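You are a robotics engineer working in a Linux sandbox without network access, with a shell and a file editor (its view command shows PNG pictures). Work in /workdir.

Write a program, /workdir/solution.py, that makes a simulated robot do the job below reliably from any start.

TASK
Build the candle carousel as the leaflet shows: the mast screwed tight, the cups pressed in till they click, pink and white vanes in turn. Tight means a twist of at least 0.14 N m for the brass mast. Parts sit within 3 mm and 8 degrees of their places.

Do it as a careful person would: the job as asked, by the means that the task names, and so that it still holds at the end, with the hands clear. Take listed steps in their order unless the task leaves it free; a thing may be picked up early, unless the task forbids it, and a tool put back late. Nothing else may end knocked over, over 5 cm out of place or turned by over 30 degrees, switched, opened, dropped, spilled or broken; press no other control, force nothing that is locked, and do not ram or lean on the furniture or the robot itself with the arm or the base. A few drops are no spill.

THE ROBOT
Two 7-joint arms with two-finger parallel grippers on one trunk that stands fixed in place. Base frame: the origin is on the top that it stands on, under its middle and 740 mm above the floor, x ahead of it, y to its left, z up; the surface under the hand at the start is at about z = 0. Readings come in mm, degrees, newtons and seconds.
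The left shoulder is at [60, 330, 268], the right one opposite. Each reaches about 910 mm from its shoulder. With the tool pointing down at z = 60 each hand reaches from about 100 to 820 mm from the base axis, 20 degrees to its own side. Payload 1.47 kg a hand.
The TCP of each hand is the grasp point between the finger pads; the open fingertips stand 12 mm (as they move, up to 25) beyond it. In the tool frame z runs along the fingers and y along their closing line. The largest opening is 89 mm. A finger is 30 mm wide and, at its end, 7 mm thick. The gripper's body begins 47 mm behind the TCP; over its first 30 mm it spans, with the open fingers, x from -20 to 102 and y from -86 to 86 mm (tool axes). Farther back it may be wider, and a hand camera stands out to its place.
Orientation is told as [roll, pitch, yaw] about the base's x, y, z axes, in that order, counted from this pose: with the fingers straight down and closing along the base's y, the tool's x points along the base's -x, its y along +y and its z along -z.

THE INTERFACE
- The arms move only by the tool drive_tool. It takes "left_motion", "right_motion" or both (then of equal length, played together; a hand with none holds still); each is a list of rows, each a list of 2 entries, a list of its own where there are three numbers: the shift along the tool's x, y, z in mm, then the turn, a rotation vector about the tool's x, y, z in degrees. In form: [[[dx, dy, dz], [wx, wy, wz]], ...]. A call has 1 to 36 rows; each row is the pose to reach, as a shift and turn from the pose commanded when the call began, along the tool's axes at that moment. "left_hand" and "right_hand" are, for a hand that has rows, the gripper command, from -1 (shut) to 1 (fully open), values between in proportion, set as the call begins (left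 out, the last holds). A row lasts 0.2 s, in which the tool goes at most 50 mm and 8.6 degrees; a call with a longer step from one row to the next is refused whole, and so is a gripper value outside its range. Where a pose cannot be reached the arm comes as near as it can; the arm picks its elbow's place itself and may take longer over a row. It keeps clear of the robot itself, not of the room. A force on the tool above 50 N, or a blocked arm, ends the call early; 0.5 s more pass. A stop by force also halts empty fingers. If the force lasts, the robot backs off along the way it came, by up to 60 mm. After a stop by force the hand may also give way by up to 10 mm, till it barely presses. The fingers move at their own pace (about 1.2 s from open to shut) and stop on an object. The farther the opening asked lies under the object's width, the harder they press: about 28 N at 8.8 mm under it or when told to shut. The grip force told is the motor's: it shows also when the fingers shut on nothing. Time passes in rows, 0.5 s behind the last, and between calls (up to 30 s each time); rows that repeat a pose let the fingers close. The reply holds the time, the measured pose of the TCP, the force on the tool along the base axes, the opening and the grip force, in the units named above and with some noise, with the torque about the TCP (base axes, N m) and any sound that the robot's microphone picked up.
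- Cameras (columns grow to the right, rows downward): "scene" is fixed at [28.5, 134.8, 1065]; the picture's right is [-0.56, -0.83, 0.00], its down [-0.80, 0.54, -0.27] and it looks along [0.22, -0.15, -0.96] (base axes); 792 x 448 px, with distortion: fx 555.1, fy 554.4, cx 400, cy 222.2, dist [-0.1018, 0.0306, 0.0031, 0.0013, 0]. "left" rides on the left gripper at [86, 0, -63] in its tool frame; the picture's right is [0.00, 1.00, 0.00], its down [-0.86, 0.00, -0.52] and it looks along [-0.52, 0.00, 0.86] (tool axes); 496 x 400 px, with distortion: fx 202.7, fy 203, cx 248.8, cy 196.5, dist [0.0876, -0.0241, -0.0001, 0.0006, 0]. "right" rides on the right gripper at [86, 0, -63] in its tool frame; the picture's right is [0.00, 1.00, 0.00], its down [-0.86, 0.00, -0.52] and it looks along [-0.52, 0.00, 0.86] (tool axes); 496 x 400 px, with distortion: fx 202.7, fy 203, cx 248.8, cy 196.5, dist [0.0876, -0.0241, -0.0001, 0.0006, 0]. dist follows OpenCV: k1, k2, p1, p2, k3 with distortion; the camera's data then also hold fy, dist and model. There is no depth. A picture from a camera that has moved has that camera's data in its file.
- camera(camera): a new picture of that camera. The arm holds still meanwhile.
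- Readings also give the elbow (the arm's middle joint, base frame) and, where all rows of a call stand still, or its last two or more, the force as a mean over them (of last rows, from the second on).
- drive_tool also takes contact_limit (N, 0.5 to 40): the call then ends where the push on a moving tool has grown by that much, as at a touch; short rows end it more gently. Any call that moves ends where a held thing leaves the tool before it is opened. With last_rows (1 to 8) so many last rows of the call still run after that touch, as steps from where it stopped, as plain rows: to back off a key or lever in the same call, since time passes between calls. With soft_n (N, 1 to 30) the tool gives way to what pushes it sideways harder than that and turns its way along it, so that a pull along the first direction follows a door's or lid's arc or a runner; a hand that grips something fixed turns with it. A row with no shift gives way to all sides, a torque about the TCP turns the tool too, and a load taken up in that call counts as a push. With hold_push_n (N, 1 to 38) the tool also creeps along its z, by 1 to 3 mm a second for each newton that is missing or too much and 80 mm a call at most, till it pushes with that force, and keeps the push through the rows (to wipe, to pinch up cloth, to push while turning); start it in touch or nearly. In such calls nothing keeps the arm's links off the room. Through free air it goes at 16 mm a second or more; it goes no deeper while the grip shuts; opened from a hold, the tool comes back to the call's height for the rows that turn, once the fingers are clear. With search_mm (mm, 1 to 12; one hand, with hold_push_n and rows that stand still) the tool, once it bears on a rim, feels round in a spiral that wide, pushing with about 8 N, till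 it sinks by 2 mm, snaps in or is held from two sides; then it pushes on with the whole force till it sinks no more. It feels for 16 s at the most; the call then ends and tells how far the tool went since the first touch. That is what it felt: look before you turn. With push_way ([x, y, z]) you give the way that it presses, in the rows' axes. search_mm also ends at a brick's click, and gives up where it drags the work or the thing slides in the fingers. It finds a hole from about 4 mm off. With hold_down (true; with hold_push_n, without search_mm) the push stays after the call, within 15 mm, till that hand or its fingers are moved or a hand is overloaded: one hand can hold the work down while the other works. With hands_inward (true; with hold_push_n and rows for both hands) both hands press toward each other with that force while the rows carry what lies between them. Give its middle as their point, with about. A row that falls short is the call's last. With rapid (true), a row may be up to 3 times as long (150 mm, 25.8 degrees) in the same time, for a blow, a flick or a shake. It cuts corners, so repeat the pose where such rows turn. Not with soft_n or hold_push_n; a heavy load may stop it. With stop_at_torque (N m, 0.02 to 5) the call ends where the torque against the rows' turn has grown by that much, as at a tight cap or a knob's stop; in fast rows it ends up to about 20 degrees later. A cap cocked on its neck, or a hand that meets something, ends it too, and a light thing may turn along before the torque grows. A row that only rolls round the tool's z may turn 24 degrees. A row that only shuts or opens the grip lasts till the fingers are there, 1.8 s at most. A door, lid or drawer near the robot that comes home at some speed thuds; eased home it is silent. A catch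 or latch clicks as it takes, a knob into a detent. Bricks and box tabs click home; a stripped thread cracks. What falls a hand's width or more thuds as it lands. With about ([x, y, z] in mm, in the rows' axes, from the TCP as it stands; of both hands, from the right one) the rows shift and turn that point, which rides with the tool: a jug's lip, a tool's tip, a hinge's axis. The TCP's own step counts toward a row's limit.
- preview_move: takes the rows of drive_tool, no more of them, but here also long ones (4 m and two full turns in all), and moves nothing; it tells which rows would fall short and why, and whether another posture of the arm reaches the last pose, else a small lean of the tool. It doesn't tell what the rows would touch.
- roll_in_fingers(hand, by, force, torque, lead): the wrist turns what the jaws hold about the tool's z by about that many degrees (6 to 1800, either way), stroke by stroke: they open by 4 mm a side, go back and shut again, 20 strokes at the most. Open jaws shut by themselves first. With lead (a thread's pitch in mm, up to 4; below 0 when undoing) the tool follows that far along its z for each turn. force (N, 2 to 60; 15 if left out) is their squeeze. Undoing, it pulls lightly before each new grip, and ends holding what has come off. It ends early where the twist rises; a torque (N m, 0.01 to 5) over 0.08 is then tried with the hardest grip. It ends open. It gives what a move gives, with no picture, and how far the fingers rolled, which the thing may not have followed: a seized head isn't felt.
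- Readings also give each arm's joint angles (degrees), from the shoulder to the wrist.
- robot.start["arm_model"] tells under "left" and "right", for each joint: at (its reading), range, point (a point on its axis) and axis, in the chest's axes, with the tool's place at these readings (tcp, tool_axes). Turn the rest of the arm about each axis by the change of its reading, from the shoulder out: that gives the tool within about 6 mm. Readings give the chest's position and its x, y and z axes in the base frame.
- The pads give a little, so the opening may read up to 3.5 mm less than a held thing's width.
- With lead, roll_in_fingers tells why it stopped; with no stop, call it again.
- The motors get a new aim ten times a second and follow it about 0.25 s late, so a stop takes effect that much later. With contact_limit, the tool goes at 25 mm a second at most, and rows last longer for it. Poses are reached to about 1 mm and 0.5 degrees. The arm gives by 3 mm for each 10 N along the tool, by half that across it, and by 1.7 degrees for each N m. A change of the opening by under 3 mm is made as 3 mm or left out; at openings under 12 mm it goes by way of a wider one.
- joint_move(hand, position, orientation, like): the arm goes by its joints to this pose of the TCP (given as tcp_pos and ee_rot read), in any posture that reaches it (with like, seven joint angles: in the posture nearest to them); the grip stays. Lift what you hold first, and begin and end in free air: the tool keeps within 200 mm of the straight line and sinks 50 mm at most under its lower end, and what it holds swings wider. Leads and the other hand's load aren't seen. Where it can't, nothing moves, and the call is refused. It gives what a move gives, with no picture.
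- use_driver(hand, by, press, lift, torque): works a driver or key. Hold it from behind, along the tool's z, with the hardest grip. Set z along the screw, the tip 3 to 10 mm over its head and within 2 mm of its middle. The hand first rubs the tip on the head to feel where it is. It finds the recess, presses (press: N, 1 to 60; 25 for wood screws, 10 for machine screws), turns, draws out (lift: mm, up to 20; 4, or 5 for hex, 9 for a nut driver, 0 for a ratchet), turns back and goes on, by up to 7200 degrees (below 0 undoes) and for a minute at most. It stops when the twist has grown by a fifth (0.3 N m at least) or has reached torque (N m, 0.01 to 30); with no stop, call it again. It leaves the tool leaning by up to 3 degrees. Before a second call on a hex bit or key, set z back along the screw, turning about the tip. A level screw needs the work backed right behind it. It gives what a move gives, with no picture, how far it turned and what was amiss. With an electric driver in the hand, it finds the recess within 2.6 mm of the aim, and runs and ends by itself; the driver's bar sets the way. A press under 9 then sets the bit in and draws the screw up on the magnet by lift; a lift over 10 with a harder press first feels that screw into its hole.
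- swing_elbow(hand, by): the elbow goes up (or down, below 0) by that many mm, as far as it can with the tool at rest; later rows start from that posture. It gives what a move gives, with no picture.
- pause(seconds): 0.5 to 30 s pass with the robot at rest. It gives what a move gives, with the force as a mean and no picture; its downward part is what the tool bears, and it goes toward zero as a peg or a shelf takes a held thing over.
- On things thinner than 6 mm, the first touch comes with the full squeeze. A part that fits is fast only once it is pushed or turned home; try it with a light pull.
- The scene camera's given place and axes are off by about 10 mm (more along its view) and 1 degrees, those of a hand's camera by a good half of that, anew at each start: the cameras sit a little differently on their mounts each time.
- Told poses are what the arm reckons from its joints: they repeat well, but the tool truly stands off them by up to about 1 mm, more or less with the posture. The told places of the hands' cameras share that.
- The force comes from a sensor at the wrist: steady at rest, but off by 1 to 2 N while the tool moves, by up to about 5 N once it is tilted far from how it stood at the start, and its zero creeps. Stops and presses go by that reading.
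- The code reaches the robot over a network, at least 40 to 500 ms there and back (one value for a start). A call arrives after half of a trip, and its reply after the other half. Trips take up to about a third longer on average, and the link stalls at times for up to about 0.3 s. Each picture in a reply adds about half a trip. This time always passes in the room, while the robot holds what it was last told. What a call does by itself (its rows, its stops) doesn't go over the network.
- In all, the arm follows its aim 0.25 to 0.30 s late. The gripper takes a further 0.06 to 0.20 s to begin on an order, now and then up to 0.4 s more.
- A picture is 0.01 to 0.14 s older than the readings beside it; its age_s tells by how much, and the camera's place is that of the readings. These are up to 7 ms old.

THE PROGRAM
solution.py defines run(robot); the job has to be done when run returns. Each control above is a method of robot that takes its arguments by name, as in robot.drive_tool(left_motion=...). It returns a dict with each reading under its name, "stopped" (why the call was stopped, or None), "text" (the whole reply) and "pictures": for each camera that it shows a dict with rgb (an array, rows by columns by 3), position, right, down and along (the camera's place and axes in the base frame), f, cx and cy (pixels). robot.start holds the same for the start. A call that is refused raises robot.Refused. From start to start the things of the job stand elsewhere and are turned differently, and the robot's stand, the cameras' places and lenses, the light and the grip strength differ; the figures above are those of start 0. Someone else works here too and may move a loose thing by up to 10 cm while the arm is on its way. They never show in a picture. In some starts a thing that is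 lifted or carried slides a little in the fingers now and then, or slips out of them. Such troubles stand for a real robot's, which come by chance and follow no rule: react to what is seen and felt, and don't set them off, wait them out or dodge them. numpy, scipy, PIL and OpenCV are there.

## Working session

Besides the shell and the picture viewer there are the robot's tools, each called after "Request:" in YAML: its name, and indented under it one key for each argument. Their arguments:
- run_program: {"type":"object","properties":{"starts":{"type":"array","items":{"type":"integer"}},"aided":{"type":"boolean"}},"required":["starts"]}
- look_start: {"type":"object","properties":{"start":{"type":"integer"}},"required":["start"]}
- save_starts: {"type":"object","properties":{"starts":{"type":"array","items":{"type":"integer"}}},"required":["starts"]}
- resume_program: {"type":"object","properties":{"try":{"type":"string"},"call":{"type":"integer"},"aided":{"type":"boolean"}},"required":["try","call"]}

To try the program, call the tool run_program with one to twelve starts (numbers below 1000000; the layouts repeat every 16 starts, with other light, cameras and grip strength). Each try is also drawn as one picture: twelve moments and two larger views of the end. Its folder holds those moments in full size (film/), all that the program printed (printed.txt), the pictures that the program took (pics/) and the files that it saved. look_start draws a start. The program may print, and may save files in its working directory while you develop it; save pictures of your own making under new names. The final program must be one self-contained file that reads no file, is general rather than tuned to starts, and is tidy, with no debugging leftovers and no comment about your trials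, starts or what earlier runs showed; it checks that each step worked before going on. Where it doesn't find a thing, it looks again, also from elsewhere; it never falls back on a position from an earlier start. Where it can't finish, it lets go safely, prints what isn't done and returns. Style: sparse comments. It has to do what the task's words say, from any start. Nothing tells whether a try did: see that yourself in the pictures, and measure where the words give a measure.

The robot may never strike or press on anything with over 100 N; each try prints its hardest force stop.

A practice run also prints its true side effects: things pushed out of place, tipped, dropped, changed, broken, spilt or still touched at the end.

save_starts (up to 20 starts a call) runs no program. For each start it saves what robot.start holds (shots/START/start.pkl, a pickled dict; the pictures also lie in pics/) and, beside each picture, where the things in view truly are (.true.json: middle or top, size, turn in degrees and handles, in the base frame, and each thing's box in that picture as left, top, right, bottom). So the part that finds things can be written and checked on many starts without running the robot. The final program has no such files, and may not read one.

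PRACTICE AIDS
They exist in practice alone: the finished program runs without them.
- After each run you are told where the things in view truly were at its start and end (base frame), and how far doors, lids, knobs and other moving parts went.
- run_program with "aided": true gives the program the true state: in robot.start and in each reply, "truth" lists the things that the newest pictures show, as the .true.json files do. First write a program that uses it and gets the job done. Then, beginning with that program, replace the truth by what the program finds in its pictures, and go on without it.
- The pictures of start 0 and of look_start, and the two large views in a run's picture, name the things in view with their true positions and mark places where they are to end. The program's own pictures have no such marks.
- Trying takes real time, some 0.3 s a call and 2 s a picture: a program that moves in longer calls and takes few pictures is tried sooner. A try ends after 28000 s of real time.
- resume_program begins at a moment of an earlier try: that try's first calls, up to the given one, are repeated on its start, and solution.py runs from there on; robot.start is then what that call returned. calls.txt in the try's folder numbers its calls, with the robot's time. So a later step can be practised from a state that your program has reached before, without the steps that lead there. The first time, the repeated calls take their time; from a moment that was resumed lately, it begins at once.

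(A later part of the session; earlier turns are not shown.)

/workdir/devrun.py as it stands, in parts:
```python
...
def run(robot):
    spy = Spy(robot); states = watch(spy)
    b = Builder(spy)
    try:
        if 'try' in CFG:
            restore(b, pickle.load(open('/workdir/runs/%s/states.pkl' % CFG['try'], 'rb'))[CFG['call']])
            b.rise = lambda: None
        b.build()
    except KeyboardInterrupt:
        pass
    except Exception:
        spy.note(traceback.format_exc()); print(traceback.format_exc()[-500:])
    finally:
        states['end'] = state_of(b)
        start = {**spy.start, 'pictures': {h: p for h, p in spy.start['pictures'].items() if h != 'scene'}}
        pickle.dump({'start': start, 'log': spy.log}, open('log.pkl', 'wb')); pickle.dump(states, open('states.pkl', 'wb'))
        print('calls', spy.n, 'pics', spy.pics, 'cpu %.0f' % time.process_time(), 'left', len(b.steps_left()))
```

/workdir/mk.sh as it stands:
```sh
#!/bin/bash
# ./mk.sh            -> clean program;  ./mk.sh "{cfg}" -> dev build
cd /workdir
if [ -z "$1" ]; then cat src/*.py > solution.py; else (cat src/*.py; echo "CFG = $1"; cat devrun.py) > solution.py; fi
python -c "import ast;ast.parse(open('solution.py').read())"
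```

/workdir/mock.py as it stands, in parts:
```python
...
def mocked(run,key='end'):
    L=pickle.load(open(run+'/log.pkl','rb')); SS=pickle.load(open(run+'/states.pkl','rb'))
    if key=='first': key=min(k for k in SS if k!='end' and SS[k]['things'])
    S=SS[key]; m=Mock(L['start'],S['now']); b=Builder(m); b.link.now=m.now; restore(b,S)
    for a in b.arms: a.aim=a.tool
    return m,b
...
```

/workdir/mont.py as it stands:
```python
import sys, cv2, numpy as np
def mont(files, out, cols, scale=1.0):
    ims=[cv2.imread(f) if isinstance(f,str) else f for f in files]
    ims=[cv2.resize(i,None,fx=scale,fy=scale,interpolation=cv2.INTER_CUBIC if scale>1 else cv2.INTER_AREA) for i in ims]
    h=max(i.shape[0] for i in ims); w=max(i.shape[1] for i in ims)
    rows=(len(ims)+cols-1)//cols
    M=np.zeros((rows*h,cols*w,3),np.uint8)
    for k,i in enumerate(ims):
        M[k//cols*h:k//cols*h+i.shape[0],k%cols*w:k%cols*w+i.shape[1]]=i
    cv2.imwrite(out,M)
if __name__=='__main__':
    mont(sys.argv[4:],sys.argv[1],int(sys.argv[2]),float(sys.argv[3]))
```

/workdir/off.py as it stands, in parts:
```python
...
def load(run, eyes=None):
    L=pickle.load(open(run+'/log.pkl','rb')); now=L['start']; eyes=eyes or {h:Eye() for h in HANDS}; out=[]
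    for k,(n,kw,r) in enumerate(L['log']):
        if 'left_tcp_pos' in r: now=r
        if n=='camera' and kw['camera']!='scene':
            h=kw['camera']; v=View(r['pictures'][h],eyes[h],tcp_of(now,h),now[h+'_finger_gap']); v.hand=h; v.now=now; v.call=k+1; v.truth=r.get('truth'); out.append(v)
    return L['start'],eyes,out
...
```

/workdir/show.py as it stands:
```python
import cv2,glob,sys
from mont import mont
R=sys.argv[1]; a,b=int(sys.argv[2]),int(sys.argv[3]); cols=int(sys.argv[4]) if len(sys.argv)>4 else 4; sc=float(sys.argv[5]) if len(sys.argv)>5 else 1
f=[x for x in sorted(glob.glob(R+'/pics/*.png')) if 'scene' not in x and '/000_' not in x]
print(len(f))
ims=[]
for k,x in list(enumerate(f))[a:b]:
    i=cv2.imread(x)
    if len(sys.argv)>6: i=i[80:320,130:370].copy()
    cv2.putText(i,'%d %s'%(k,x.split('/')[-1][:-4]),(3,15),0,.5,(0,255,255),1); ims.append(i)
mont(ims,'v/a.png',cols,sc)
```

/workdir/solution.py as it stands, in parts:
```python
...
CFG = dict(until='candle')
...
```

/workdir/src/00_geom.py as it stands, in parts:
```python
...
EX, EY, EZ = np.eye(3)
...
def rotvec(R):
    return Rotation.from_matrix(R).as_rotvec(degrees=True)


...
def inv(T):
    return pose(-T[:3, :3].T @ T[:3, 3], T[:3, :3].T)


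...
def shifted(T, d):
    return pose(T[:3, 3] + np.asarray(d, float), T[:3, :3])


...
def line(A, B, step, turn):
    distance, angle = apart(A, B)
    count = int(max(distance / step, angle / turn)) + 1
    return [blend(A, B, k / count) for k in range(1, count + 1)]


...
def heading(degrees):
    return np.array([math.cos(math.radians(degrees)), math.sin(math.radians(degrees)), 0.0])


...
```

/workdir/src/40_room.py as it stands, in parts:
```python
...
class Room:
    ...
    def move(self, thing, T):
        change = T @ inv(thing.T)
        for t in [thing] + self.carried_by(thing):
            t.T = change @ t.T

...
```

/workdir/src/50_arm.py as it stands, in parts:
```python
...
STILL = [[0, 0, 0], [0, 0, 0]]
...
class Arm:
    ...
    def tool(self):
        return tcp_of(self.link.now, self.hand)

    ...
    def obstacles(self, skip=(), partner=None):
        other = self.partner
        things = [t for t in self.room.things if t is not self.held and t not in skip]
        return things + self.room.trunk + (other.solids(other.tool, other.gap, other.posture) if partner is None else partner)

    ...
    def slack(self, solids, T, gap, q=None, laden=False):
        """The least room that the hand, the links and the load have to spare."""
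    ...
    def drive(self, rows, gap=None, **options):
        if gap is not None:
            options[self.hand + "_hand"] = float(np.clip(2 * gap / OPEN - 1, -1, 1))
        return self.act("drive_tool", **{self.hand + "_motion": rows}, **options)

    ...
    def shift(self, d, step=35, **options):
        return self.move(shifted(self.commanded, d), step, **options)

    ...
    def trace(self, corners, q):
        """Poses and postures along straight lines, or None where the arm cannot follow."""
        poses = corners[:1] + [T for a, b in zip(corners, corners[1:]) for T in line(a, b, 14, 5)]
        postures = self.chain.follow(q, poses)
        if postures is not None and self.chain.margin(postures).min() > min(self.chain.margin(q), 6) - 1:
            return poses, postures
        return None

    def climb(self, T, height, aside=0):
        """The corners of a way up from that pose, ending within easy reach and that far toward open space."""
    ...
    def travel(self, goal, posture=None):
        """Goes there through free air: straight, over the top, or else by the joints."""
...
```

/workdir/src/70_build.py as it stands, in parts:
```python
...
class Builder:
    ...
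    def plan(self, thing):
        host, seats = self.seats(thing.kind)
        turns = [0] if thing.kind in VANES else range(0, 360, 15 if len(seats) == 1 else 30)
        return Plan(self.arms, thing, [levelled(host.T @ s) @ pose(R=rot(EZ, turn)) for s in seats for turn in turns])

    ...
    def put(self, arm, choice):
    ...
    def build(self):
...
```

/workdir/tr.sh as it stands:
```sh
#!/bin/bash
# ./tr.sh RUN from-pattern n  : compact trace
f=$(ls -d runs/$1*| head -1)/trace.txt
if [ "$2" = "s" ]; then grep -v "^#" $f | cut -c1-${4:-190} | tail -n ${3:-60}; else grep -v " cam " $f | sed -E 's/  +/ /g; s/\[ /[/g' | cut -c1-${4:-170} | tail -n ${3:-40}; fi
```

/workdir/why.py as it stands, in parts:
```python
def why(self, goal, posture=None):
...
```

```bash
cd /workdir && ./tr.sh 021 s 150 150 | head -100
```

```text
==== step at call 2 mount a mast cpu 0
>> survey
   found base:0.88 vane:0.73 cand:0.87 hub:0.89 mast:0.82 deck:0.58 cup:0.71 cup:0.67 cup:0.66 cup:0.65 cand:0.73 cand:0.70 cand:0.69 cand:0.69 pink:0
   best_pick mast@[380.4 276.3  91.3] t0 y-12 q0.82 choice(0.6 left grasp(w8 z[-0. -0. -1.] y[-1.  0.  0.]) tilt0 q[ 10 -20   0 154   0  46 -92])
   track mast@[380.  276.9  88.7] t0 y-35 q0.79 True TRUE [ 0.  -0.9  3.3] t0 y-92
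   best_pick mast@[380.  276.9  88.7] t0 y-35 q0.79 choice(0.6 left grasp(w8 z[-0. -0. -1.] y[-0.9 -0.5  0. ]) tilt0 q[  9 -20   0 154   0  46 -85])
>> take mast@[380.  276.9  88.7] t0 y-35 q0.79 choice(0.6 left grasp(w8 z[-0. -0. -1.] y[-0.9 -0.5  0. ]) tilt0 q[  9 -20   0 154   0  46 -85]) 
   track mast@[380.1 276.9  89.4] t0 y-35 q0.81 True TRUE [-0.1 -0.9  2.6] t0 y-92
   grip [ 1.1 -0.  -1.9] [0.  0.3 0. ] chg 2.4/0.2 q0.67 TRUE [ 0.1 -1.7  4.9] t0 y-92
>> put left choice(0.0 left  tilt0 q[ 44 -14   0 146   0  48   0])
   grip [-0.1 -0.  -2.4] [-0.   0.7 -0. ] chg 1.3/0.5 q0.77 TRUE [ 0.9 -0.8  4.1] t0 y-40
   track base@[322.8  77.5  17.5] t0 y31 q0.91 True TRUE [-0.8  0.5 -0.5] t0 y-104
   grip [-1.3  0.  -2.5] [-0.   1.7 -0. ] chg 1.2/1.0 q0.73 TRUE [ 0.2 -0.7  5.2] t0 y-40
   track base@[322.9  77.5  17.5] t0 y31 q0.89 True TRUE [-0.9  0.5 -0.5] t0 y-104
>> run_down left
   track base@[316.9  77.3  17.5] t0 y14 q0.84 True TRUE [ 0.1  0.7 -0.5] t0 y-120
   in_place mast [ 0.1  0.3 -1.4] [ 0.  -0.  -7.6] True
==== step at call 80 tighten the mast cpu 25
>> tighten
>> twist
>> reach_mast  
   track base@[316.6  78.5  17.5] t0 y14 q0.76 True TRUE [ 0.4 -0.5 -0.5] t0 y-120
==== step at call 94 mount a deck cpu 26
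   best_pick deck@[376.9 364.2  28.5] t0 y150 q0.58 choice(3.0 left grasp(w57.4 z[ 0.3  0.6 -0.8] y[-0.9  0.5  0. ]) tilt41 q[-14  23   1 123  10  74 
   track deck@[376.3 364.7  27.7] t0 y147 q0.70 True TRUE [ 0.7 -0.7  0.3] t0 y-92
   best_pick deck@[376.3 364.7  27.7] t0 y147 q0.70 choice(3.5 left grasp(w57.4 z[ 0.3  0.6 -0.8] y[-0.9  0.5  0. ]) tilt41 q[-14  24   1 122   9  74 
>> take deck@[376.3 364.7  27.7] t0 y147 q0.70 choice(3.5 left grasp(w57.4 z[ 0.3  0.6 -0.8] y[-0.9  0.5  0. ]) tilt41 q[-14  24   1 122   9  74   8])
   track deck@[376.2 364.7  27.5] t0 y147 q0.63 True TRUE [ 0.8 -0.7  0.5] t0 y-92
   grip [ 0.2  0.  -2. ] [-0.  -4.7  0. ] chg 1.9/4.5 q0.36 TRUE [1.4 0.7 1.3] t0 y-91
>> put left choice(0.0 left  tilt46 q[ 45  30   0 104  -1  91  -1])
   grip [-0.3  0.  -1.7] [-0.  -5.9  0. ] chg 0.6/1.1 q0.44 TRUE [0.2 0.1 1.6] t4 y-164
   track base@[317.1  77.3  17.5] t0 y15 q0.76 True TRUE [-0.1 -0.3 -0.5] t0 y-120
   grip [ 0.4  0.  -1. ] [-0.  -1.6  0. ] chg 1.0/4.3 q0.44 TRUE [ 0.8 -1.   0.6] t6 y-164
   track base@[317.6  77.1  17.5] t0 y15 q0.79 True TRUE [-0.6 -0.1 -0.5] t0 y-120
   grip [ 0.4  0.  -1. ] [-0.  -1.6  0. ] chg 0.0/0.0 q0.42 TRUE [ 1.3 -0.9  0.8] t1 y-164
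   track base@[318.2  76.8  17.5] t0 y15 q0.83 True TRUE [-0.2  0.2 -0.5] t0 y-120
   track base@[318.6  76.5  17.5] t0 y15 q0.88 True TRUE [ 0.4  0.5 -0.5] t0 y-120
   in_place deck [ 0.8  0.5 -0.9] [0.  0.  1.9] True
==== step at call 145 mount a cup cpu 30
   best_pick cup@[141.9 435.7  12.4] t0 y-29 q0.71 choice(9.3 left grasp(w19.4 z[-0.1 -0.4 -0.9] y[ 1.  -0.3 -0. ]) tilt25 q[-50 -22   0 173  -2  54  
   track cup@[141.6 436.4  12.7] t0 y-55 q0.72 True TRUE [ 0.4 -0.4  0.3] t0 y97
   best_pick cup@[141.6 436.4  12.7] t0 y-55 q0.72 choice(9.3 left grasp(w19.4 z[ 0.1 -0.4 -0.9] y[1.  0.3 0. ]) tilt25 q[-52 -22   0 173  -1  54  -1]
>> take cup@[141.6 436.4  12.7] t0 y-55 q0.72 choice(9.3 left grasp(w19.4 z[ 0.1 -0.4 -0.9] y[1.  0.3 0. ]) tilt25 q[-52 -22   0 173  -1  54  -1]) 
   track cup@[141.5 436.4  12.6] t0 y-53 q0.76 True TRUE [ 0.5 -0.4  0.4] t0 y97
   grip [ 0.5  0.  -0.4] [ 0.  -0.8 -0. ] chg 0.7/0.7 q0.66 TRUE [ 0.6 -0.2 -0.1] t0 y97
>> put left choice(1.3 left  tilt26 q[ 51  24   0 114  -4  67  -7])
   grip [ 2.3  0.  -1.9] [ 0.  -0.8 -0. ] chg 2.3/0.0 q0.58 TRUE [ 1.7 -2.2  0.9] t1 y-15
   track base@[318.5  77.5  17.5] t0 y15 q0.79 True TRUE [ 0.5 -0.5 -0.5] t0 y-120
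   grip [ 1.9 -0.  -1.4] [-0.  -0.8  0. ] chg 0.7/0.0 q0.59 TRUE [ 1.1 -1.3  0.8] t1 y-15
   track base@[318.2  78.2  17.5] t0 y14 q0.71 True TRUE [ 0.8 -1.2 -0.5] t0 y-120
   grip [ 2.1 -0.  -1.7] [-0.  -0.9  0. ] chg 0.4/0.2 q0.55 TRUE [ 0.9 -2.3  0.6] t1 y-15
   track base@[318.2  78.1  17.5] t0 y14 q0.73 True TRUE [ 0.8 -1.1 -0.5] t0 y-120
   grip [ 2.6 -0.1 -2.2] [-0.  -1.4  0. ] chg 0.7/0.4 q0.55 TRUE [ 1.2 -1.8  1.1] t1 y-15
   track base@[317.5  78.7  17.5] t0 y14 q0.72 True TRUE [ 0.5 -1.7 -0.5] t0 y-120
!! TROUBLE in put the cup does not go in
>> recover
==== step at call 229 mount a cup cpu 38
>> put left choice(1.1 left  tilt26 q[ 51  25   0 113  -5  68  -7])
   grip [ 2.6 -0.1 -1.8] [-0.  -1.6  0. ] chg 0.3/0.2 q0.59 TRUE [ 1.7 -2.   0.5] t1 y-16
   track base@[318.2  78.4  17.5] t0 y15 q0.80 True TRUE [-0.2 -1.4 -0.5] t0 y-120
   grip [ 2.6 -0.1 -1.8] [-0.  -1.6  0. ] chg 0.0/0.0 q0.64 TRUE [ 1.1 -2.2  1. ] t1 y-15
   track base@[317.8  78.9  17.5] t0 y14 q0.72 True TRUE [ 0.2 -1.9 -0.5] t0 y-120
   track base@[318.3  77.4  17.5] t0 y15 q0.80 True TRUE [-0.3 -0.4 -0.5] t0 y-120
   in_place cup [ 0.3 -0.2  1.1] [-0.   0.   2.4] True
==== step at call 247 mount a cup cpu 39
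   best_pick cup@[ 99.3 197.6  12.3] t0 y-8 q0.67 choice(9.6 left grasp(w19.4 z[-0.2  0.4 -0.9] y[-0.9 -0.5  0. ]) tilt25 q[ 71 -21   0 172   2  54   
   track cup@[ 99.6 198.7  12.3] t0 y18 q0.73 True TRUE [ 0.4 -0.7  0.7] t0 y-85
   best_pick cup@[ 99.6 198.7  12.3] t0 y18 q0.73 choice(9.6 left grasp(w19.4 z[ 0.   0.4 -0.9] y[-1.  0.  0.]) tilt25 q[ 73 -21   0 172   0  54   1])
>> take cup@[ 99.6 198.7  12.3] t0 y18 q0.73 choice(9.6 left grasp(w19.4 z[ 0.   0.4 -0.9] y[-1.  0.  0.]) tilt25 q[ 73 -21   0 172   0  54   1]) 
   track cup@[ 99.7 198.6  12.2] t0 y33 q0.75 True TRUE [ 0.3 -0.6  0.8] t0 y-85
   grip [ 1.9 -0.  -0.7] [-0. -1.  0.] chg 2.0/0.8 q0.69 TRUE [ 1.4 -2.   1.1] t0 y-85
>> put left choice(1.7 left  tilt26 q[ 66   2   0 148 -35  46 -41])
   grip [ 0.2 -0.   1. ] [-0.  -0.1  0. ] chg 2.3/0.9 q0.55 TRUE [-0.2  0.   0.4] t1 y-163
   track base@[318.5  77.9  17.5] t0 y15 q0.77 True TRUE [-0.5 -0.9 -0.5] t0 y-120
   grip [ 1.2 -0.1  0. ] [-0.  -0.2  0. ] chg 1.3/0.1 q0.56 TRUE [-0.7 -0.8  0.1] t0 y-163
   track base@[319.3  77.9  17.5] t0 y15 q0.69 True TRUE [-1.3 -0.9 -0.5] t0 y-120
   track base@[318.1  77.2  17.5] t0 y16 q0.86 True TRUE [-0.1 -0.2 -0.5] t0 y-120
   in_place cup [-0.4  0.3  1.1] [ 0. -0. -0.] True
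==== step at call 282 mount a cup cpu 54
   best_pick cup@[152.2 153.   12.4] t0 y-9 q0.66 choice(6.5 right grasp(w19.4 z[-0. -0. -1.] y[ 1. -0.  0.]) tilt0 q[ 79  21   0 124   0  35  -2])
!! TROUBLE in step the cup is not where it was
>> recover
==== step at call 292 mount a cup cpu 60
>> survey
   track base@[318.   77.   17.5] t0 y15 q0.84 True TRUE [-0.   0.  -0.5] t0 y-120
   found base:0.84 mast:0.81 deck:0.63 cup:0.76 cup:0.75 vane:0.69 cand:0.78 hub:0.89 cup:0.69 cup:0.69 cand:0.74 cand:0.72 cand:0.70 cand:0.64 pink:0
   best_pick cup@[142.1  91.7  13.4] t0 y-30 q0.69 choice(4.3 left grasp(w19.4 z[-0. -0. -1.] y[-0.9  0.5  0. ]) tilt0 q[ 71 -18   0 173   0  25 -79])
   track cup@[141.6  91.9  12. ] t0 y-25 q0.81 True TRUE [120.4 -29.9  14. ] t0 y-162
   best_pick cup@[141.6  91.9  12. ] t0 y-25 q0.81 choice(4.3 left grasp(w19.4 z[-0. -0. -1.] y[-0.9  0.5  0. ]) tilt0 q[ 71 -18   0 173   0  25 -74])
>> take cup@[141.6  91.9  12. ] t0 y-25 q0.81 choice(4.3 left grasp(w19.4 z[-0. -0. -1.] y[-0.9  0.5  0. ]) tilt0 q[ 71 -18   0 173   0  25 -74]) 
   track cup@[141.5  91.9  11.9] t0 y-24 q0.84 True TRUE [120.5 -29.9  14.1] t0 y-162
   grip [ 0.1 -0.   0.3] [-0.   0.3 -0. ] chg 0.6/0.2 q0.67 TRUE [120.  -29.9 -56.3] t0 y-162
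>> put left choice(1.4 left  tilt0 q[ 37   5   0 145   1  30 -98])
   grip [ 0.2 -0.   0.2] [-0.   0.5 -0. ] chg 0.1/0.2 q0.69 TRUE [-41.2 -72.  -54. ] t0 y-16
   track base@[317.5  76.6  17.5] t0 y15 q0.90 True TRUE [ 0.5  0.4 -0.5] t0 y-120
   grip [ 0.  -0.1  0.4] [-0. -0. -0.] chg 0.3/0.5 q0.59 TRUE [-40.3 -71.  -16.1] t0 y-16
   track base@[317.5  76.5  17.5] t0 y15 q0.85 True TRUE [ 0.5  0.5 -0.5] t0 y-120
   grip [ 0.2 -0.1  0.2] [-0.   0.9 -0. ] chg 0.2/0.9 q0.59 TRUE [-40.9 -70.4 -16.1] t0 y-16
   track base@[317.7  76.5  17.5] t0 y15 q0.85 True TRUE [ 0.3  0.5 -0.5] t0 y-120
   track base@[318.1  76.8  17.5] t0 y15 q0.86 True TRUE [ 0.9  0.2 -0.5] t0 y-120
```

```bash
cd /workdir && awk '/^# 16[5-9] |^# 1[78][0-9] |^# 23[0-9] |^# 24[0-1] /' runs/021_start0/trace.txt | grep -v " cam " | sed -E 's/  +/ /g; s/\[ /[/g; s/ L drive//' | cut -c1-130; ./tr.sh 021 s 150 150 | tail -n +101 | grep -v "track\|grip\|best_pick" | head -24
```

```text
# 166 2 t458 [335.8 16.9 69.6] [0 -26 120] F [-1. 0. -0.7] g 18.5
# 167 2 t459 [335.8 16.8 69.7] [0 -26 120] F [-1. 0.1 -0.8] g 18.5
# 168 2 t460 [335.1 17.2 69.9] [0 -26 120] F [-0.8 -0.2 -0.5] g 18.5
# 169 2 t461 [335.1 17.2 69.8] [0 -26 120] F [-1.2 0. -0.7] g 18.5
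# 170 13 contact=3 t463 [335.3 17.6 62.3] [0 -26 120] F [-0.7 -0.5 -1. ] g 18.5 stopped in row 7 (left hand): TOUCH as much as w
# 171 3 t464 [335.4 17.5 70.3] [0 -26 120] F [-1.4 0.2 -0.7] g 18.5
# 172 2 t466 [336. 17.2 72.1] [0 -26 120] F [-1.2 -0.1 -0.6] g 18.5
# 174 2 t467 [336.1 16.9 69.9] [0 -26 120] F [-1. -0.1 -0.8] g 18.5
# 175 2 t468 [335.6 16.1 69.9] [0 -26 120] F [-1.1 -0.1 -0.9] g 18.5
# 176 2 t470 [335.1 17.7 70. ] [0 -26 120] F [-1.1 -0.1 -0.8] g 18.5
# 177 2 t471 [335.9 15.9 69.8] [0 -26 120] F [-1.2 0.1 -1. ] g 18.5
# 178 13 contact=3 t473 [336. 16.5 62.8] [0 -26 120] F [-1.2 0.4 -0.4] g 18.5 stopped in row 7 (left hand): TOUCH as much as w
# 179 3 t474 [336.7 16.3 70.8] [0 -26 120] F [-1.3 0.1 -0.9] g 18.5
# 180 2 t476 [334.3 16.7 69.4] [0 -26 119] F [-1.1 0.1 -0.6] g 18.5
# 181 13 contact=3 t478 [334.8 16.8 63.5] [0 -26 119] F [-0.3 0.2 -0.3] g 18.5 stopped in row 7 (left hand): TOUCH as much as w
# 182 3 t479 [334.2 16.7 69.7] [0 -26 119] F [-0.9 0.1 -0.9] g 18.5
# 183 2 t480 [336.7 16.5 69.6] [0 -26 120] F [-1.2 0. -0.7] g 18.5
# 184 2 t482 [336.6 16.5 69.7] [0 -26 120] F [-1.3 0. -0.8] g 18.5
# 185 2 t483 [337.3 17.3 69.3] [0 -26 120] F [-1.3 -0.1 -0.6] g 18.5
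# 186 2 t484 [337.3 17.3 69.3] [0 -26 120] F [-1.1 -0.1 -0.7] g 18.5
# 187 13 contact=3 t486 [336.3 17.1 62.6] [0 -26 120] F [-1.2 0.2 -0.7] g 18.5 stopped in row 8 (left hand): TOUCH as much as w
# 188 3 t488 [336.2 17. 70.1] [0 -26 120] F [-1. 0. -1.] g 18.5
# 189 2 t489 [336.2 15.9 70. ] [0 -26 120] F [-0.9 0.1 -1.1] g 18.5
# 230 2 t548 [334.7 16.5 111.1] [0 -27 119] F [-1.1 0.1 -1.1] g 18.5
# 232 5 t550 [336. 16.6 72.6] [0 -26 120] F [-1.2 0.2 -0.5] g 18.5
# 234 2 t552 [335.4 17.3 69.6] [0 -27 119] F [-1. 0. -1.2] g 18.5
# 235 2 t553 [334.9 16.1 69.7] [0 -27 119] F [-1.1 0.2 -0.9] g 18.5
# 236 2 t554 [335.3 17.3 69.4] [0 -27 119] F [-1. 0.1 -0.9] g 18.5
# 237 2 t555 [335.3 17.2 69.4] [0 -27 119] F [-1. 0.2 -0.9] g 18.5
# 238 13 contact=3 t558 [335.2 17.3 57.3] [0 -27 119] F [-1.1 0.2 -0.2] g 18.5 stopped in row 11 (left hand): TOUCH as much as 
# 239 6 hold_pu=26 t560 [336. 15. 53.2] [0 -27 119] F [-4.8 5.4 27. ] g 18.5 heard: snap
# 240 4 t562 [336. 15.3 53.3] [0 -26 119] F [-1.9 1.5 11.4] g 18.5
# 241 2 left_ha=-0.36 t564 [335.8 15.7 53.5] [0 -26 119] F [-1. 0.1 -0.7] g 28.8
   in_place cup [-0.3  0.4  1. ] [-0.  0. -3.] True
==== step at call 396 mount a cup cpu 82
>> take cup@[152.7 153.4  12.4] t0 y56 q0.80 choice(6.5 right grasp(w19.4 z[-0. -0. -1.] y[ 0.3 -1.   0. ]) tilt0 q[ 79  21   0 123   0  35   8]) 
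>> put right choice(1.2 right  tilt2 q[ 63  26   0 113  -1  43 -12])
!! TROUBLE in put the cup does not go in
>> recover
==== step at call 492 mount a cup cpu 93
>> lay_down right
!! TROUBLE in step the cup has to be taken afresh
>> recover
==== step at call 498 mount a cup cpu 94
>> survey
!! TROUBLE in survey the right arm finds no free way
>> recover
==== step at call 498 mount a cup cpu 97
>> survey
!! TROUBLE in survey the right arm finds no free way
>> recover
==== step at call 498 mount a cup cpu 100
>> survey
!! TROUBLE in survey the right arm finds no free way
>> recover
==== step at call 498 mount a cup cpu 103
>> survey
```

```bash
cd /workdir && awk '/step at call 396/,/step at call 492/' runs/021_start0/trace.txt | grep -v " cam " | grep "contact\|track\|grip" | sed -E 's/  +/ /g; s/\[ /[/g; s/ R drive//; s/stopped in row//; s/\(right hand.*//' | cut -c1-100 | head -32; grep -n "^# 49[2-8]" runs/021_start0/trace.txt | cut -c1-140;  python - <<'E'
import pickle
S=pickle.load(open('/workdir/runs/021_start0/states.pkl','rb')); print(list(S))
E
```

```text
 track cup@[152.7 153.4 12.4] t0 y56 q0.80 True TRUE [110.3 -91.4 13.6] t0 y-162
 track cup@[152.5 153.5 12.2] t0 y58 q0.82 True TRUE [110.5 -91.5 13.8] t0 y-162
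# 413 7 contact=4 t905 [152.5 153.1 38.7] [0 0 -107] F [0. 0.3 0.9] g 30.8
 grip [2.2 0. -1.1] [-0. -2.1 0. ] chg 2.6/2.0 q0.68 TRUE [110.9 -90.7 -55.7] t0 y-162
 grip [0.8 0. -0.1] [0. 0.1 0. ] chg 1.7/2.2 q0.61 TRUE [-40.7 -71. -54.3] t0 y-162
 track base@[319. 76.4 17.5] t0 y15 q0.81 True TRUE [-0. 0.6 -0.5] t0 y-120
 grip [-1.5 0. 1.8] [0. -0.5 0. ] chg 3.0/0.6 q0.55 TRUE [-40.9 -72.5 -17.4] t0 y-162
 track base@[318.8 76.5 17.5] t0 y15 q0.77 True TRUE [0.2 0.5 -0.5] t0 y-120
# 423 13 contact=3 t920 [303.6 132. 59.1] [0 0 -105] F [0. 0.9 1.2] g 18.8  5 
 grip [-2.3 0. 3. ] [0. -1.7 0. ] chg 1.4/1.2 q0.53 TRUE [-40.6 -71.2 -17.4] t0 y-162
 track base@[318.9 76.1 17.5] t0 y16 q0.76 True TRUE [0.1 0.9 -0.5] t0 y-120
# 429 13 contact=3 t926 [302.9 129.7 60.7] [0 -2 -105] F [0.2 0.4 1. ] g 18.8  3 
# 435 13 contact=3 t934 [304. 130.4 61. ] [0 -2 -105] F [-0.5 0. 1.1] g 18.8  4 
# 441 13 contact=3 t941 [302.1 129.2 60.8] [0 -2 -104] F [-0.3 -0.3 1. ] g 18.8  3 
# 447 13 contact=3 t949 [302. 131.4 61. ] [0 -2 -105] F [-0.3 0.5 0.9] g 18.8  3 
# 451 13 contact=3 t954 [303.5 129.7 60.8] [0 -2 -105] F [0. 0.1 1. ] g 18.8  4 
 grip [-2.8 0. 3.5] [0. -0.8 0. ] chg 0.7/0.9 q0.54 TRUE [-40.6 -69.7 -16.8] t0 y-162
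 track base@[318.9 76.1 17.5] t0 y16 q0.76 True TRUE [0.1 0.9 -0.5] t0 y-120
# 459 13 contact=3 t963 [302.8 129.3 60.8] [0 -1 -104] F [-0.4 0.1 1.3] g 18.8  3 
# 465 13 contact=3 t970 [303.8 130.9 60.6] [0 -1 -104] F [-0.4 0.3 1. ] g 18.8  3 
# 468 13 contact=3 t974 [301.1 126.7 60.9] [0 -1 -104] F [-0.4 -0.1 1.1] g 18.8  3 
# 471 13 contact=3 t978 [301.2 130.8 61. ] [0 -1 -104] F [-0.2 0.5 0.8] g 18.8  3 
# 477 13 contact=3 t985 [300. 128.8 61. ] [0 -1 -104] F [0. 0.1 1.1] g 18.8  3 
# 483 13 contact=3 t992 [303.3 126.9 60.9] [0 -1 -104] F [-0.4 0.3 0.5] g 18.8  3 
# 489 13 contact=3 t1000 [303.6 129.6 60.8] [0 -1 -104] F [-0.8 -0.3 1.9] g 18.8  4 
# 491 8 contact=12 t1003 [303.2 129. 91.4] [0 -1 -104] F [-0.6 0.2 0.4] g 18.8
# 492 8 contact=12 t1006 [303.5 129.6 122. ] [0 -1 -104] F [-0.4 0.2 0.4] g 18.8
611:# 492 R drive 8 contact=12 t1006 [303.5 129.6 122. ] [   0   -1 -104] F [-0.4  0.2  0.4] g 18.8
614:# 493 R drive 2  t1008 [303.3 129.2 140.5] [   0   -1 -104] F [0.  0.2 0.2] g 18.8
615:# 494 R drive 8  t1010 [120.3  53.3 140.1] [  0   0 -90] F [-0.3  0.2  0.3] g 18.8
616:# 495 R drive 3  t1011 [119.5  53.6  85.9] [  0   0 -90] F [-0.1  0.3  0.3] g 18.8
617:# 496 R drive 20 contact=3 t1016 [120.2  54.1  38.8] [  0   0 -90] F [0.1 0.5 1. ] g 18.8 stopped in row 19 (right hand): TOUCH as much 
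618:# 497 R drive 2 right_h=-0.18 t1017 [120.2  54.1  38.8] [  0   0 -90] F [-0.1  0.   0.7] g 36.7
619:# 498 R drive 7  t1020 [119.3  53.   98.5] [  0   0 -90] F [-0.3  0.3  0.5] g 36.7
[2, 42, 60, 80, 94, 113, 145, 159, 229, 247, 264, 282, 292, 332, 350, 396, 417, 492, 498, 'end']
```

```bash
cd /workdir && grep -E "^# (4[01][0-9]|16[0-9]) cam" runs/021_start0/trace.txt | tr '\n' ';'; python show.py runs/021_start0 76 82 3 2.2 c
```

```text
# 163 cam l 37;# 165 cam l 38;# 402 cam r 74;# 405 cam r 75;# 408 cam r 76;# 417 cam r 77;# 419 cam r 78;82
```

View /workdir/v/a.png

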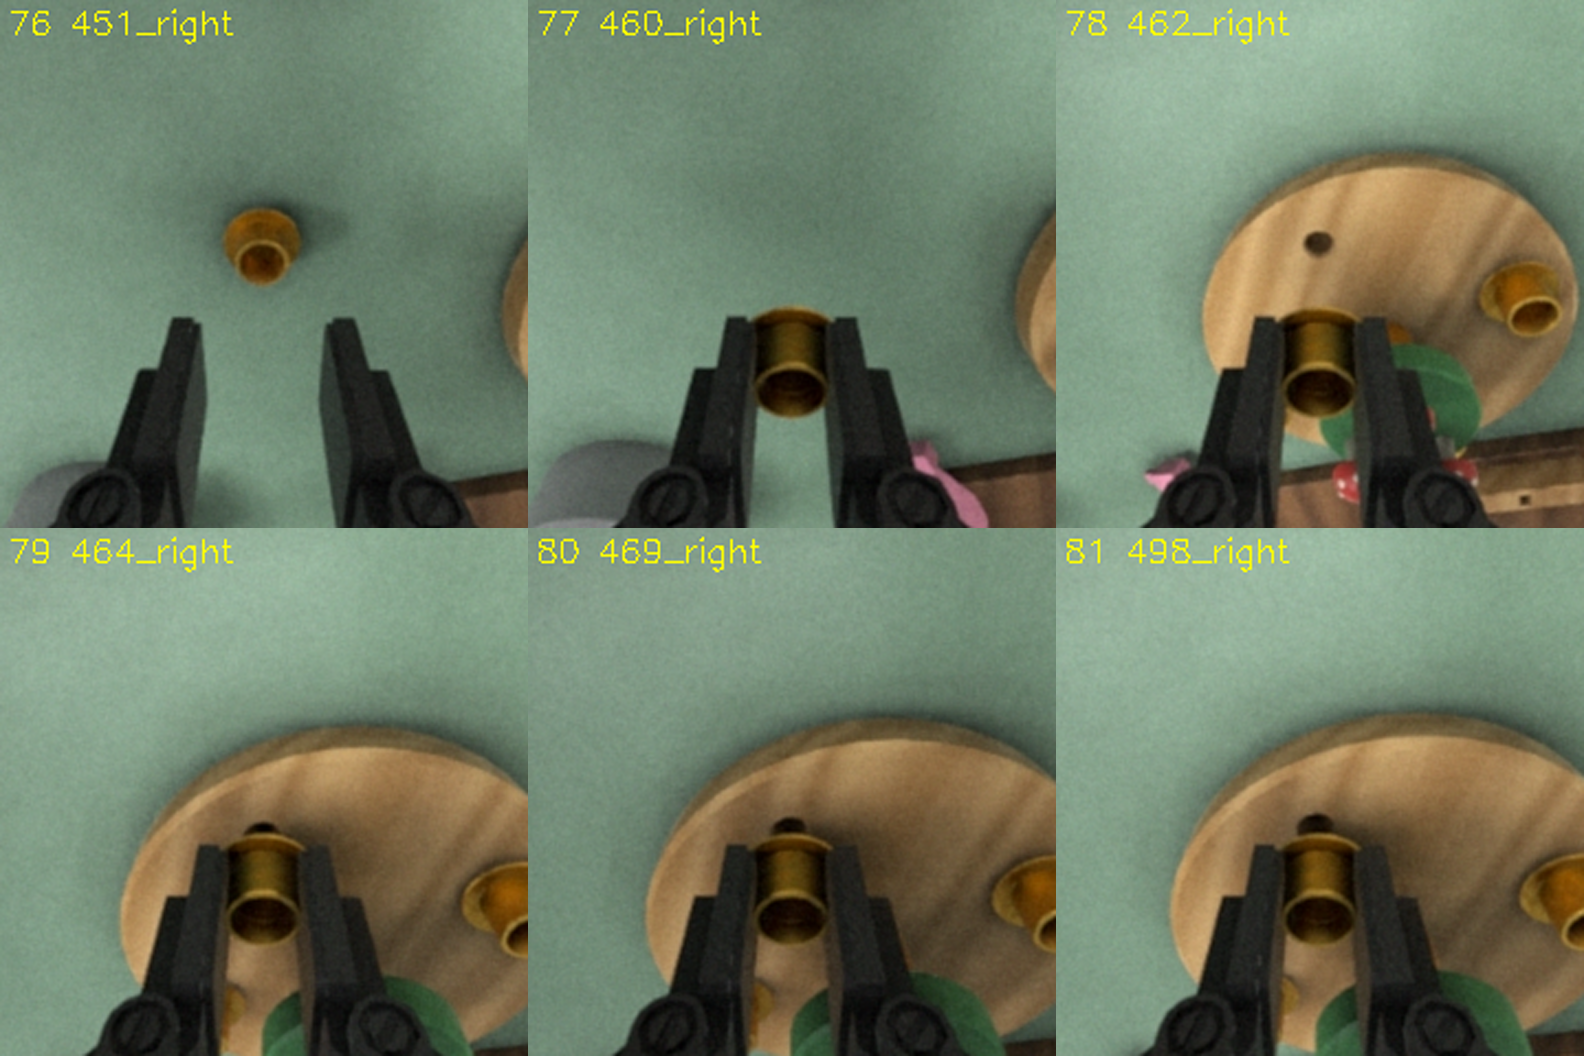

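```bash
cd /workdir && python - <<'E'
s=open('devrun.py').read()
s=s.replace("        b.build()\n","        exec(open('/workdir/' + CFG['exp']).read(), {**globals(), 'b': b, 'spy': spy}) if 'exp' in CFG else b.build()\n")
open('devrun.py','w').write(s)
E
cat > e1.py <<'E'
arm=b.arms[1]; thing=arm.held; arm.grip=arm.grasp.T
P=b.plan(thing); ch=P.put(arm,arm.grip,arm.grasp.width)
G=ch.goal
arm.travel(shifted(G,50*EZ)@arm.grip,ch.posture)
rng=np.random.default_rng(0)
def rows_to(goal,extra):
    o=arm.commanded; R=[inv(o)@T for T in extra]; arm.aim=goal
    return arm.drive([[T[:3,3].tolist(),rotvec(T[:3,:3]).tolist()] for T in R])
for mode in ('plain','dither','dither2'):
    out=[];out2=[]
    for k in range(6):
        goal=shifted(G,np.append(rng.normal(size=2)*2,30))@arm.grip
        o=arm.aim
        if mode=='plain': path=[goal]*2
        elif mode=='dither': path=[shifted(goal,2.0*(1-i/16)*heading(90*i)) for i in range(16)]+[goal]*2
        else: path=[shifted(goal,2.0*(1-i/30)*heading(60*i)) for i in range(30)]+[goal]*2
        R=[inv(o)@T for T in path]; arm.aim=goal
        arm.drive([[T[:3,3].tolist(),rotvec(T[:3,:3]).tolist()] for T in R])
        out.append((arm.tool-goal)[:2,3])
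        g2=shifted(goal,-5*EZ); R=[inv(goal)@T for T in line(goal,g2,1.5,1)+[g2]]; arm.aim=g2
        arm.drive([[T[:3,3].tolist(),rotvec(T[:3,:3]).tolist()] for T in R])
        out2.append((arm.tool-goal)[:2,3])
    print(mode,'sd',np.std(out,0).round(2).tolist(),'mean',np.mean(out,0).round(2).tolist(),'after descent sd',np.std(out2,0).round(2).tolist(),'mean',np.mean(out2,0).round(2).tolist())
for off,srch in (((0,0),0),((1.2,0),0),((0,1.2),0),((1.5,0),4),((0,-2.5),4),((-2,2),4)):
    arm.move(shifted(G,np.append(off,15))@arm.grip,5)
    arm.shift(-14*EZ,1.5,contact_limit=3); z0=thing.T[:3,3]-G[:3,3]; t0=b.link.now['time_s']
    r=arm.drive([STILL]*4,hold_push_n=10,push_way=(-arm.tool[2,:3]).tolist(),**({'search_mm':srch} if srch else {})); arm.aim=arm.tool
    print(off,srch,z0,thing.T[:3,3]-G[:3,3],'%.0fs'%(r['time_s']-t0),r['right_wrist_force'],r['stopped'])
    arm.shift((15-thing.T[2,3]+G[2,3])*EZ,3)
E
./mk.sh "{'try':'021_start0','call':417,'exp':'e1.py'}"
```

```text
(no output)
```

Request:
resume_program:
  try: "021_start0"
  call: 417
  aided: true

```text
start 0: the program crashed; ended at 912 s after 0 calls; force stops 0; side effects: carousel cup is still touched; picture: runs/022_start0/film.png
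truly, at the start (base frame, mm): carousel base middle [322.0, 78.0, 17.0], turned -104.0 degrees; toadstool deck middle [377.0, 364.0, 28.0], turned -92.0 degrees; red chime candle middle [276.0, 389.0, 39.0], turned -92.0 degrees; red chime candle middle [274.0, 349.0, 39.0], turned -92.0 degrees; red chime candle middle [273.0, 309.0, 39.0], turned -92.0 degrees; red chime candle middle [272.0, 269.0, 39.0], turned -92.0 degrees; rotor hub middle [229.0, -141.0, 46.0], turned -90.0 degrees; pink vane middle [429.0, -81.0, 31.0], turned -90.0 degrees; white vane middle [146.0, -131.0, 8.0], turned 101.0 degrees; pink vane middle [180.0, -35.0, 17.0], turned -72.0 degrees; white vane middle [263.0, -276.0, 15.0], turned -69.0 degrees; pink vane middle [317.0, -192.0, 24.0], turned 138.0 degrees; white vane middle [485.0, -201.0, 8.0], turned -138.0 degrees; brass mast middle [380.0, 276.0, 92.0], turned -92.0 degrees; brass candle cup middle [100.0, 198.0, 13.0], turned -85.0 degrees; brass candle cup middle [142.0, 436.0, 13.0], turned 97.0 degrees
truly, at the end (base frame, mm): carousel base middle [319.0, 77.0, 17.0], turned -120.0 degrees; toadstool deck middle [318.0, 77.0, 68.0], turned -162.0 degrees; red chime candle middle [276.0, 389.0, 39.0], turned -92.0 degrees; red chime candle middle [274.0, 349.0, 39.0], turned -92.0 degrees; red chime candle middle [273.0, 309.0, 39.0], turned -92.0 degrees; red chime candle middle [272.0, 269.0, 39.0], turned -92.0 degrees; rotor hub middle [229.0, -141.0, 46.0], turned -90.0 degrees; pink vane middle [429.0, -81.0, 31.0], turned -90.0 degrees; white vane middle [146.0, -131.0, 8.0], turned 101.0 degrees; pink vane middle [180.0, -35.0, 17.0], turned -72.0 degrees; pink vane middle [317.0, -192.0, 24.0], turned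 138.0 degrees; white vane middle [485.0, -201.0, 8.0], turned -138.0 degrees; brass mast middle [319.0, 77.0, 102.0], turned 163.0 degrees; brass candle cup middle [263.0, 62.0, 26.0], turned -162.0 degrees; brass candle cup middle [334.0, 21.0, 26.0], turned -16.0 degrees; brass candle cup middle [374.0, 92.0, 26.0], turned 79.0 degrees
Traceback (most recent call last):
  File "solution.py", line 1996, in run
    b = Builder(spy)
  File "solution.py", line 1442, in __init__
    self.arms = [Arm(self.link, self.room, hand) for hand in HANDS]
                 ~~~^^^^^^^^^^^^^^^^^^^^^^^^^^^^
  File "solution.py", line 984, in __init__
    self.first_view = View(link.now["pictures"][hand], self.eye, self.tool, self.gap)
                           ~~~~~~~~~~~~~~~~~~~~^^^^^^
KeyError: 'left'
```

```bash
cd /workdir && python - <<'E'
s=open('devrun.py').read()
s=s.replace("""    b = Builder(spy)
""","""    if 'try' in CFG: spy.start = pickle.load(open('/workdir/runs/%s/log.pkl' % CFG['try'], 'rb'))['start']
    b = Builder(spy)
    b.link.now = robot.start
    for a in b.arms: a.aim = a.tool
""")
open('devrun.py','w').write(s)
E
./mk.sh "{'try':'021_start0','call':417,'exp':'e1.py'}"; sed -n '417p;418p' runs/021_start0/calls.txt | cut -c1-150
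```

```text
417 911.4 s camera
418 914.1 s drive_tool
```

Request:
resume_program:
  try: "021_start0"
  call: 417

```text
start 0: the program ran to its end; ended at 1067 s after 53 calls; force stops 0; side effects: carousel cup is still touched; picture: runs/023_start0/film.png
truly, at the start (base frame, mm): carousel base middle [322.0, 78.0, 17.0], turned -104.0 degrees; toadstool deck middle [377.0, 364.0, 28.0], turned -92.0 degrees; red chime candle middle [276.0, 389.0, 39.0], turned -92.0 degrees; red chime candle middle [274.0, 349.0, 39.0], turned -92.0 degrees; red chime candle middle [273.0, 309.0, 39.0], turned -92.0 degrees; red chime candle middle [272.0, 269.0, 39.0], turned -92.0 degrees; rotor hub middle [229.0, -141.0, 46.0], turned -90.0 degrees; pink vane middle [429.0, -81.0, 31.0], turned -90.0 degrees; white vane middle [146.0, -131.0, 8.0], turned 101.0 degrees; pink vane middle [180.0, -35.0, 17.0], turned -72.0 degrees; white vane middle [263.0, -276.0, 15.0], turned -69.0 degrees; pink vane middle [317.0, -192.0, 24.0], turned 138.0 degrees; white vane middle [485.0, -201.0, 8.0], turned -138.0 degrees; brass mast middle [380.0, 276.0, 92.0], turned -92.0 degrees; brass candle cup middle [100.0, 198.0, 13.0], turned -85.0 degrees; brass candle cup middle [142.0, 436.0, 13.0], turned 97.0 degrees
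truly, at the end (base frame, mm): carousel base middle [322.0, 72.0, 17.0], turned -121.0 degrees; toadstool deck middle [322.0, 72.0, 68.0], turned -163.0 degrees; red chime candle middle [276.0, 389.0, 39.0], turned -92.0 degrees; red chime candle middle [274.0, 349.0, 39.0], turned -92.0 degrees; red chime candle middle [273.0, 309.0, 39.0], turned -92.0 degrees; red chime candle middle [272.0, 269.0, 39.0], turned -92.0 degrees; rotor hub middle [229.0, -141.0, 46.0], turned -90.0 degrees; pink vane middle [429.0, -81.0, 31.0], turned -90.0 degrees; white vane middle [146.0, -131.0, 8.0], turned 101.0 degrees; pink vane middle [180.0, -35.0, 17.0], turned -72.0 degrees; white vane middle [263.0, -276.0, 15.0], turned -69.0 degrees; pink vane middle [317.0, -192.0, 24.0], turned 138.0 degrees; white vane middle [485.0, -201.0, 8.0], turned -138.0 degrees; brass candle cup middle [266.0, 57.0, 26.0], turned -163.0 degrees; brass candle cup middle [378.0, 86.0, 26.0], turned 78.0 degrees; brass candle cup middle [308.0, 128.0, 35.0], turned 150.0 degrees
plain sd [0.23, 0.45] mean [-0.24, -0.77] after descent sd [0.25, 0.27] mean [-0.25, -0.82]
dither sd [0.2, 0.13] mean [-0.07, -0.85] after descent sd [0.18, 0.29] mean [-0.23, -0.88]
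dither2 sd [0.25, 0.23] mean [-0.07, -0.76] after descent sd [0.2, 0.27] mean [-0.12, -0.74]
(0, 0) 0 [-0.1 -0.2  2.6] [0.4 0.2 2.3] 2s [-2.3, -4.2, 10.4] None
(1.2, 0) 0 [0.7 0.5 8.6] [0.2 0.3 3.1] 2s [-1.1, 1.8, 0.9] None
(0, 1.2) 0 [0.8 1.3 9.3] [1.  1.5 9.2] 2s [-2.8, -4.3, 10.1] None
(1.5, 0) 4 [ 1.2 -0.3  2.9] [3.8 2.  0.8] 17s [-2.6, 5.9, 7.3] None
*globals(), 'b': b, 'spy': spy}) if 'exp' in CFG else b.build()
    ~~~~^^^^^^^^^^^^^^^^^^^^^^^^^^^^^^^^^^^^^^^^^^^^^^^^^^^^^^^^^^^^^^^^^^^^^^^^^^
  File "<string>", line 29, in <module>
  File "solution.py", line 1119, in shift
    return self.move(shifted(self.commanded, d), step, **options)
           ~~~~~~~~~^^^^^^^^^^^^^^^^^^^^^^^^^^^^^^^^^^^^^^^^^^^^^
  File "solution.py", line 1115, in move
    raise Trouble(f"the {self.hand} arm fell short")
<run_path>.Trouble: the right arm fell short

calls 470 pics 0 cpu 1 left 12
```

```bash
cd /workdir && awk '/^# 6[5-9] |^# 7[0-5] |^# 8[5-9] |^# 9[0-4] /' runs/021_start0/trace.txt | grep -v " cam " | sed -E 's/  +/ /g; s/\[ /[/g; s/ L drive//' | cut -c1-230; python - <<'E'
import pickle
L=pickle.load(open('/workdir/runs/021_start0/log.pkl','rb'))['log']
for n,k,r in L[60:95]:
    if n=='roll_in_fingers' or 'stop_at_torque' in k: print(n,{a:b for a,b in r.items() if not a.startswith(('right','chest','left_j','left_el','truth'))})
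E
```

```text
# 65 5 t137 [322.5 77.9 165.1] [0 1 136] F [-0.5 0.4 -1.4] g 8.1
# 67 2 t138 [321.6 78.4 162.2] [0 2 136] F [-0.4 0.2 -1.7] g 8.1
# 68 2 t140 [322.7 78.1 162.1] [0 2 136] F [-0.3 0.3 -1.7] g 8.1
# 69 2 t141 [321.2 77.7 162. ] [0 2 136] F [-0.5 0.5 -1.7] g 8.1
# 70 2 t142 [322.6 78. 161.5] [0 2 136] F [-0.4 0.5 -1.7] g 8.1
# 71 13 contact=3 t145 [322.8 77.7 153.1] [0 2 136] F [-1.1 0.5 0.8] g 8.1 stopped in row 9 (left hand): TOUCH as much as w
# 72 L roll_ 0 by=1800 force=25 torque=0.07 lead=1.0 t210 [322.2 79.4 150.7] [0 -1 -25] F [-0.9 0. -0.3] g 14.0 fingers rolled: 1060.0 strokes: 7
# 73 L roll_ 0 by=1800 force=25 torque=0.07 lead=1.0 t266 [319.2 79.2 149.1] [0 0 36] F [-0.7 0.2 -0.1] g 14.0 fingers rolled: 490.0 strokes: 6 stopped: the twist at the wrist rose to the torque asked for
# 74 6 t268 [319.1 79.2 169.5] [0 0 36] F [-0.9 0.2 0. ] g 14.0
# 75 4 t270 [319.4 79.7 199.1] [0 0 36] F [-0.7 -0.1 0. ] g 14.0
# 85 2 t284 [336.8 43.1 95.5] [0 -38 119] F [-0.8 0.3 0. ] g 40.0
# 86 2 t285 [336.8 43.1 95.5] [0 -38 119] F [-0.9 0.3 0.3] g 40.0
# 87 2 t287 [336.5 44.5 95.4] [0 -38 119] F [-0.9 0.2 0.1] g 40.0
# 88 11 contact=5 t290 [321.5 70.2 56. ] [0 -38 119] F [-0.8 0.2 0.2] g 40.0
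# 89 2 contact=5 t291 [321.4 70.2 56. ] [0 -38 119] F [-1. 0. 0.4] g 40.0
# 90 3 left_ha=-1.0 t293 [321.3 70.1 55.8] [0 -38 119] F [-1.5 0.2 0.3] g 24.1
# 91 6 hold_pu=10 t295 [321.4 70. 55.7] [0 -39 119] F [-4. 2.7 11.7] g 24.1
# 92 30 hold_pu=10 stop_at=0.22 t300 [319.8 69.5 55.5] [0 -38 108] F [-1.6 0.1 0.6] g 24.1 stopped in row 14 (left hand): the torque grew by the amount
# 93 2 left_ha=-0.1 t302 [319.8 69.5 55.4] [0 -38 108] F [-0.9 0.2 0.3] g 40.3
# 94 7 t304 [334.2 25.5 114.8] [0 -38 108] F [-1.1 0. 0.4] g 40.3
roll_in_fingers {'stopped': None, 'time_s': 209.9, 'left_tcp_pos': [322.2, 79.4, 150.7], 'left_ee_rot': [-0.4, -0.6, -24.6], 'left_wrist_force': [-0.9, 0.0, -0.3], 'left_mean force': [-0.72, -0.07, -0.31], 'left_torque': [0.01, -0.15, 0.0], 'left_finger_gap': 14.0, 'left_grasp_force': 0.1, 'fingers rolled': 1060.0, 'strokes': 7, 'pictures': {}}
roll_in_fingers {'stopped': 'the twist at the wrist rose to the torque asked for', 'time_s': 266.1, 'left_tcp_pos': [319.2, 79.2, 149.1], 'left_ee_rot': [-0.2, 0.5, 36.2], 'left_wrist_force': [-0.7, 0.2, -0.1], 'left_mean force': [-0.6, 0.05, -0.07], 'left_torque': [-0.02, -0.1, 0.0], 'left_finger_gap': 14.0, 'left_grasp_force': 0.1, 'fingers rolled': 490.0, 'strokes': 6, 'pictures': {}}
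drive_tool {'stopped': 'stopped in row 14 (left hand): the torque grew by the amount asked; the commanded pose is now the measured one', 'time_s': 300.2, 'left_tcp_pos': [319.8, 69.5, 55.5], 'left_ee_rot': [0.1, -38.4, 108.0], 'left_wrist_force': [-1.6, 0.1, 0.6], 'left_torque': [-0.12, -0.15, -0.21], 'left_finger_gap': 24.1, 'left_grasp_force': 27.7, "left joints allow a turn about the tool's z of": [200.0, -190.0], 'stopped in row 14 (left hand)': 'the torque grew by the amount asked; the commanded pose is now the measured one', 'pictures': {}}
```

```bash
cd /workdir && cat > t23.py <<'E'
exec(open('mock.py').read().split("if __name__")[0])
m,b=mocked('runs/021_start0',498)
a=b.arms[1]; print(a.posture, a.tool[:3,3]); why(a,a.berth)
for aside in (0,90):
    c=a.climb(a.tool,340,aside); w=a.trace(c,a.posture); print(aside,[T[:3,3] for T in c], w and [round(a.slack(a.obstacles(),T,a.gap,q)) for T,q in zip(*w)])
E
python t23.py | cut -c1-200
```

```text
[ 57.5  -3.5  23.8 144.3   2.4  38.8 -10.4] [119.3  53.   98.5]
WHY right [119.3  53.   98.5] [ 58.  -4.  24. 144.   2.  39. -10.] -> [ 170. -640.  400.] [[-71. -27.   0. 114.   0.  93. -81.]]
 h 0 dq108 k32/58 sp-28 (ends 9 15) hand-28 links[30. 30. 30. 24. 34. 36. 36. 36. 26. 42.] at[ 148. -338.  268.]
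 h 200 dq115 k37/62 sp-19 (ends 9 15) hand-19 links[30. 30. 30. 24. 34. 36. 36. 36. 26. 42.] at[ 148. -333.  312.]
 h 340 dq122 k9/70 sp6 (ends 9 15) hand15 links[30. 30. 30. 24. 34. 36. 36. 34.  6. 42.] at[119.  53. 219.]
   swing k9/81 sp6 (ends 9 15) hand15 links[30. 30. 30. 24. 34. 36. 36. 34.  6. 42.] at[119.  53. 219.]
 h 400 dq124 k9/74 sp6 (ends 9 15) hand15 links[30. 30. 30. 24. 34. 36. 36. 34.  6. 42.] at[119.  53. 222.]
   swing k9/85 sp6 (ends 9 15) hand15 links[30. 30. 30. 24. 34. 36. 36. 34.  6. 42.] at[119.  53. 222.]
0 [array([119.3,  53. ,  98.5]), array([119.3,  53. , 340. ])] [9, 8, 7, 7, 6, 6, 6, 6, 6, 6, 6, 6, 6, 6, 6, 6, 6, 7, 7]
90 [array([119.3,  53. ,  98.5]), array([119.3,  53. , 170. ]), array([192.2,   0.3, 340. ])] [9, 8, 8, 7, 7, 6, 6, 11, 15, 15, 15, 15, 15, 15, 15, 15, 15, 15, 15, 15, 15]
```

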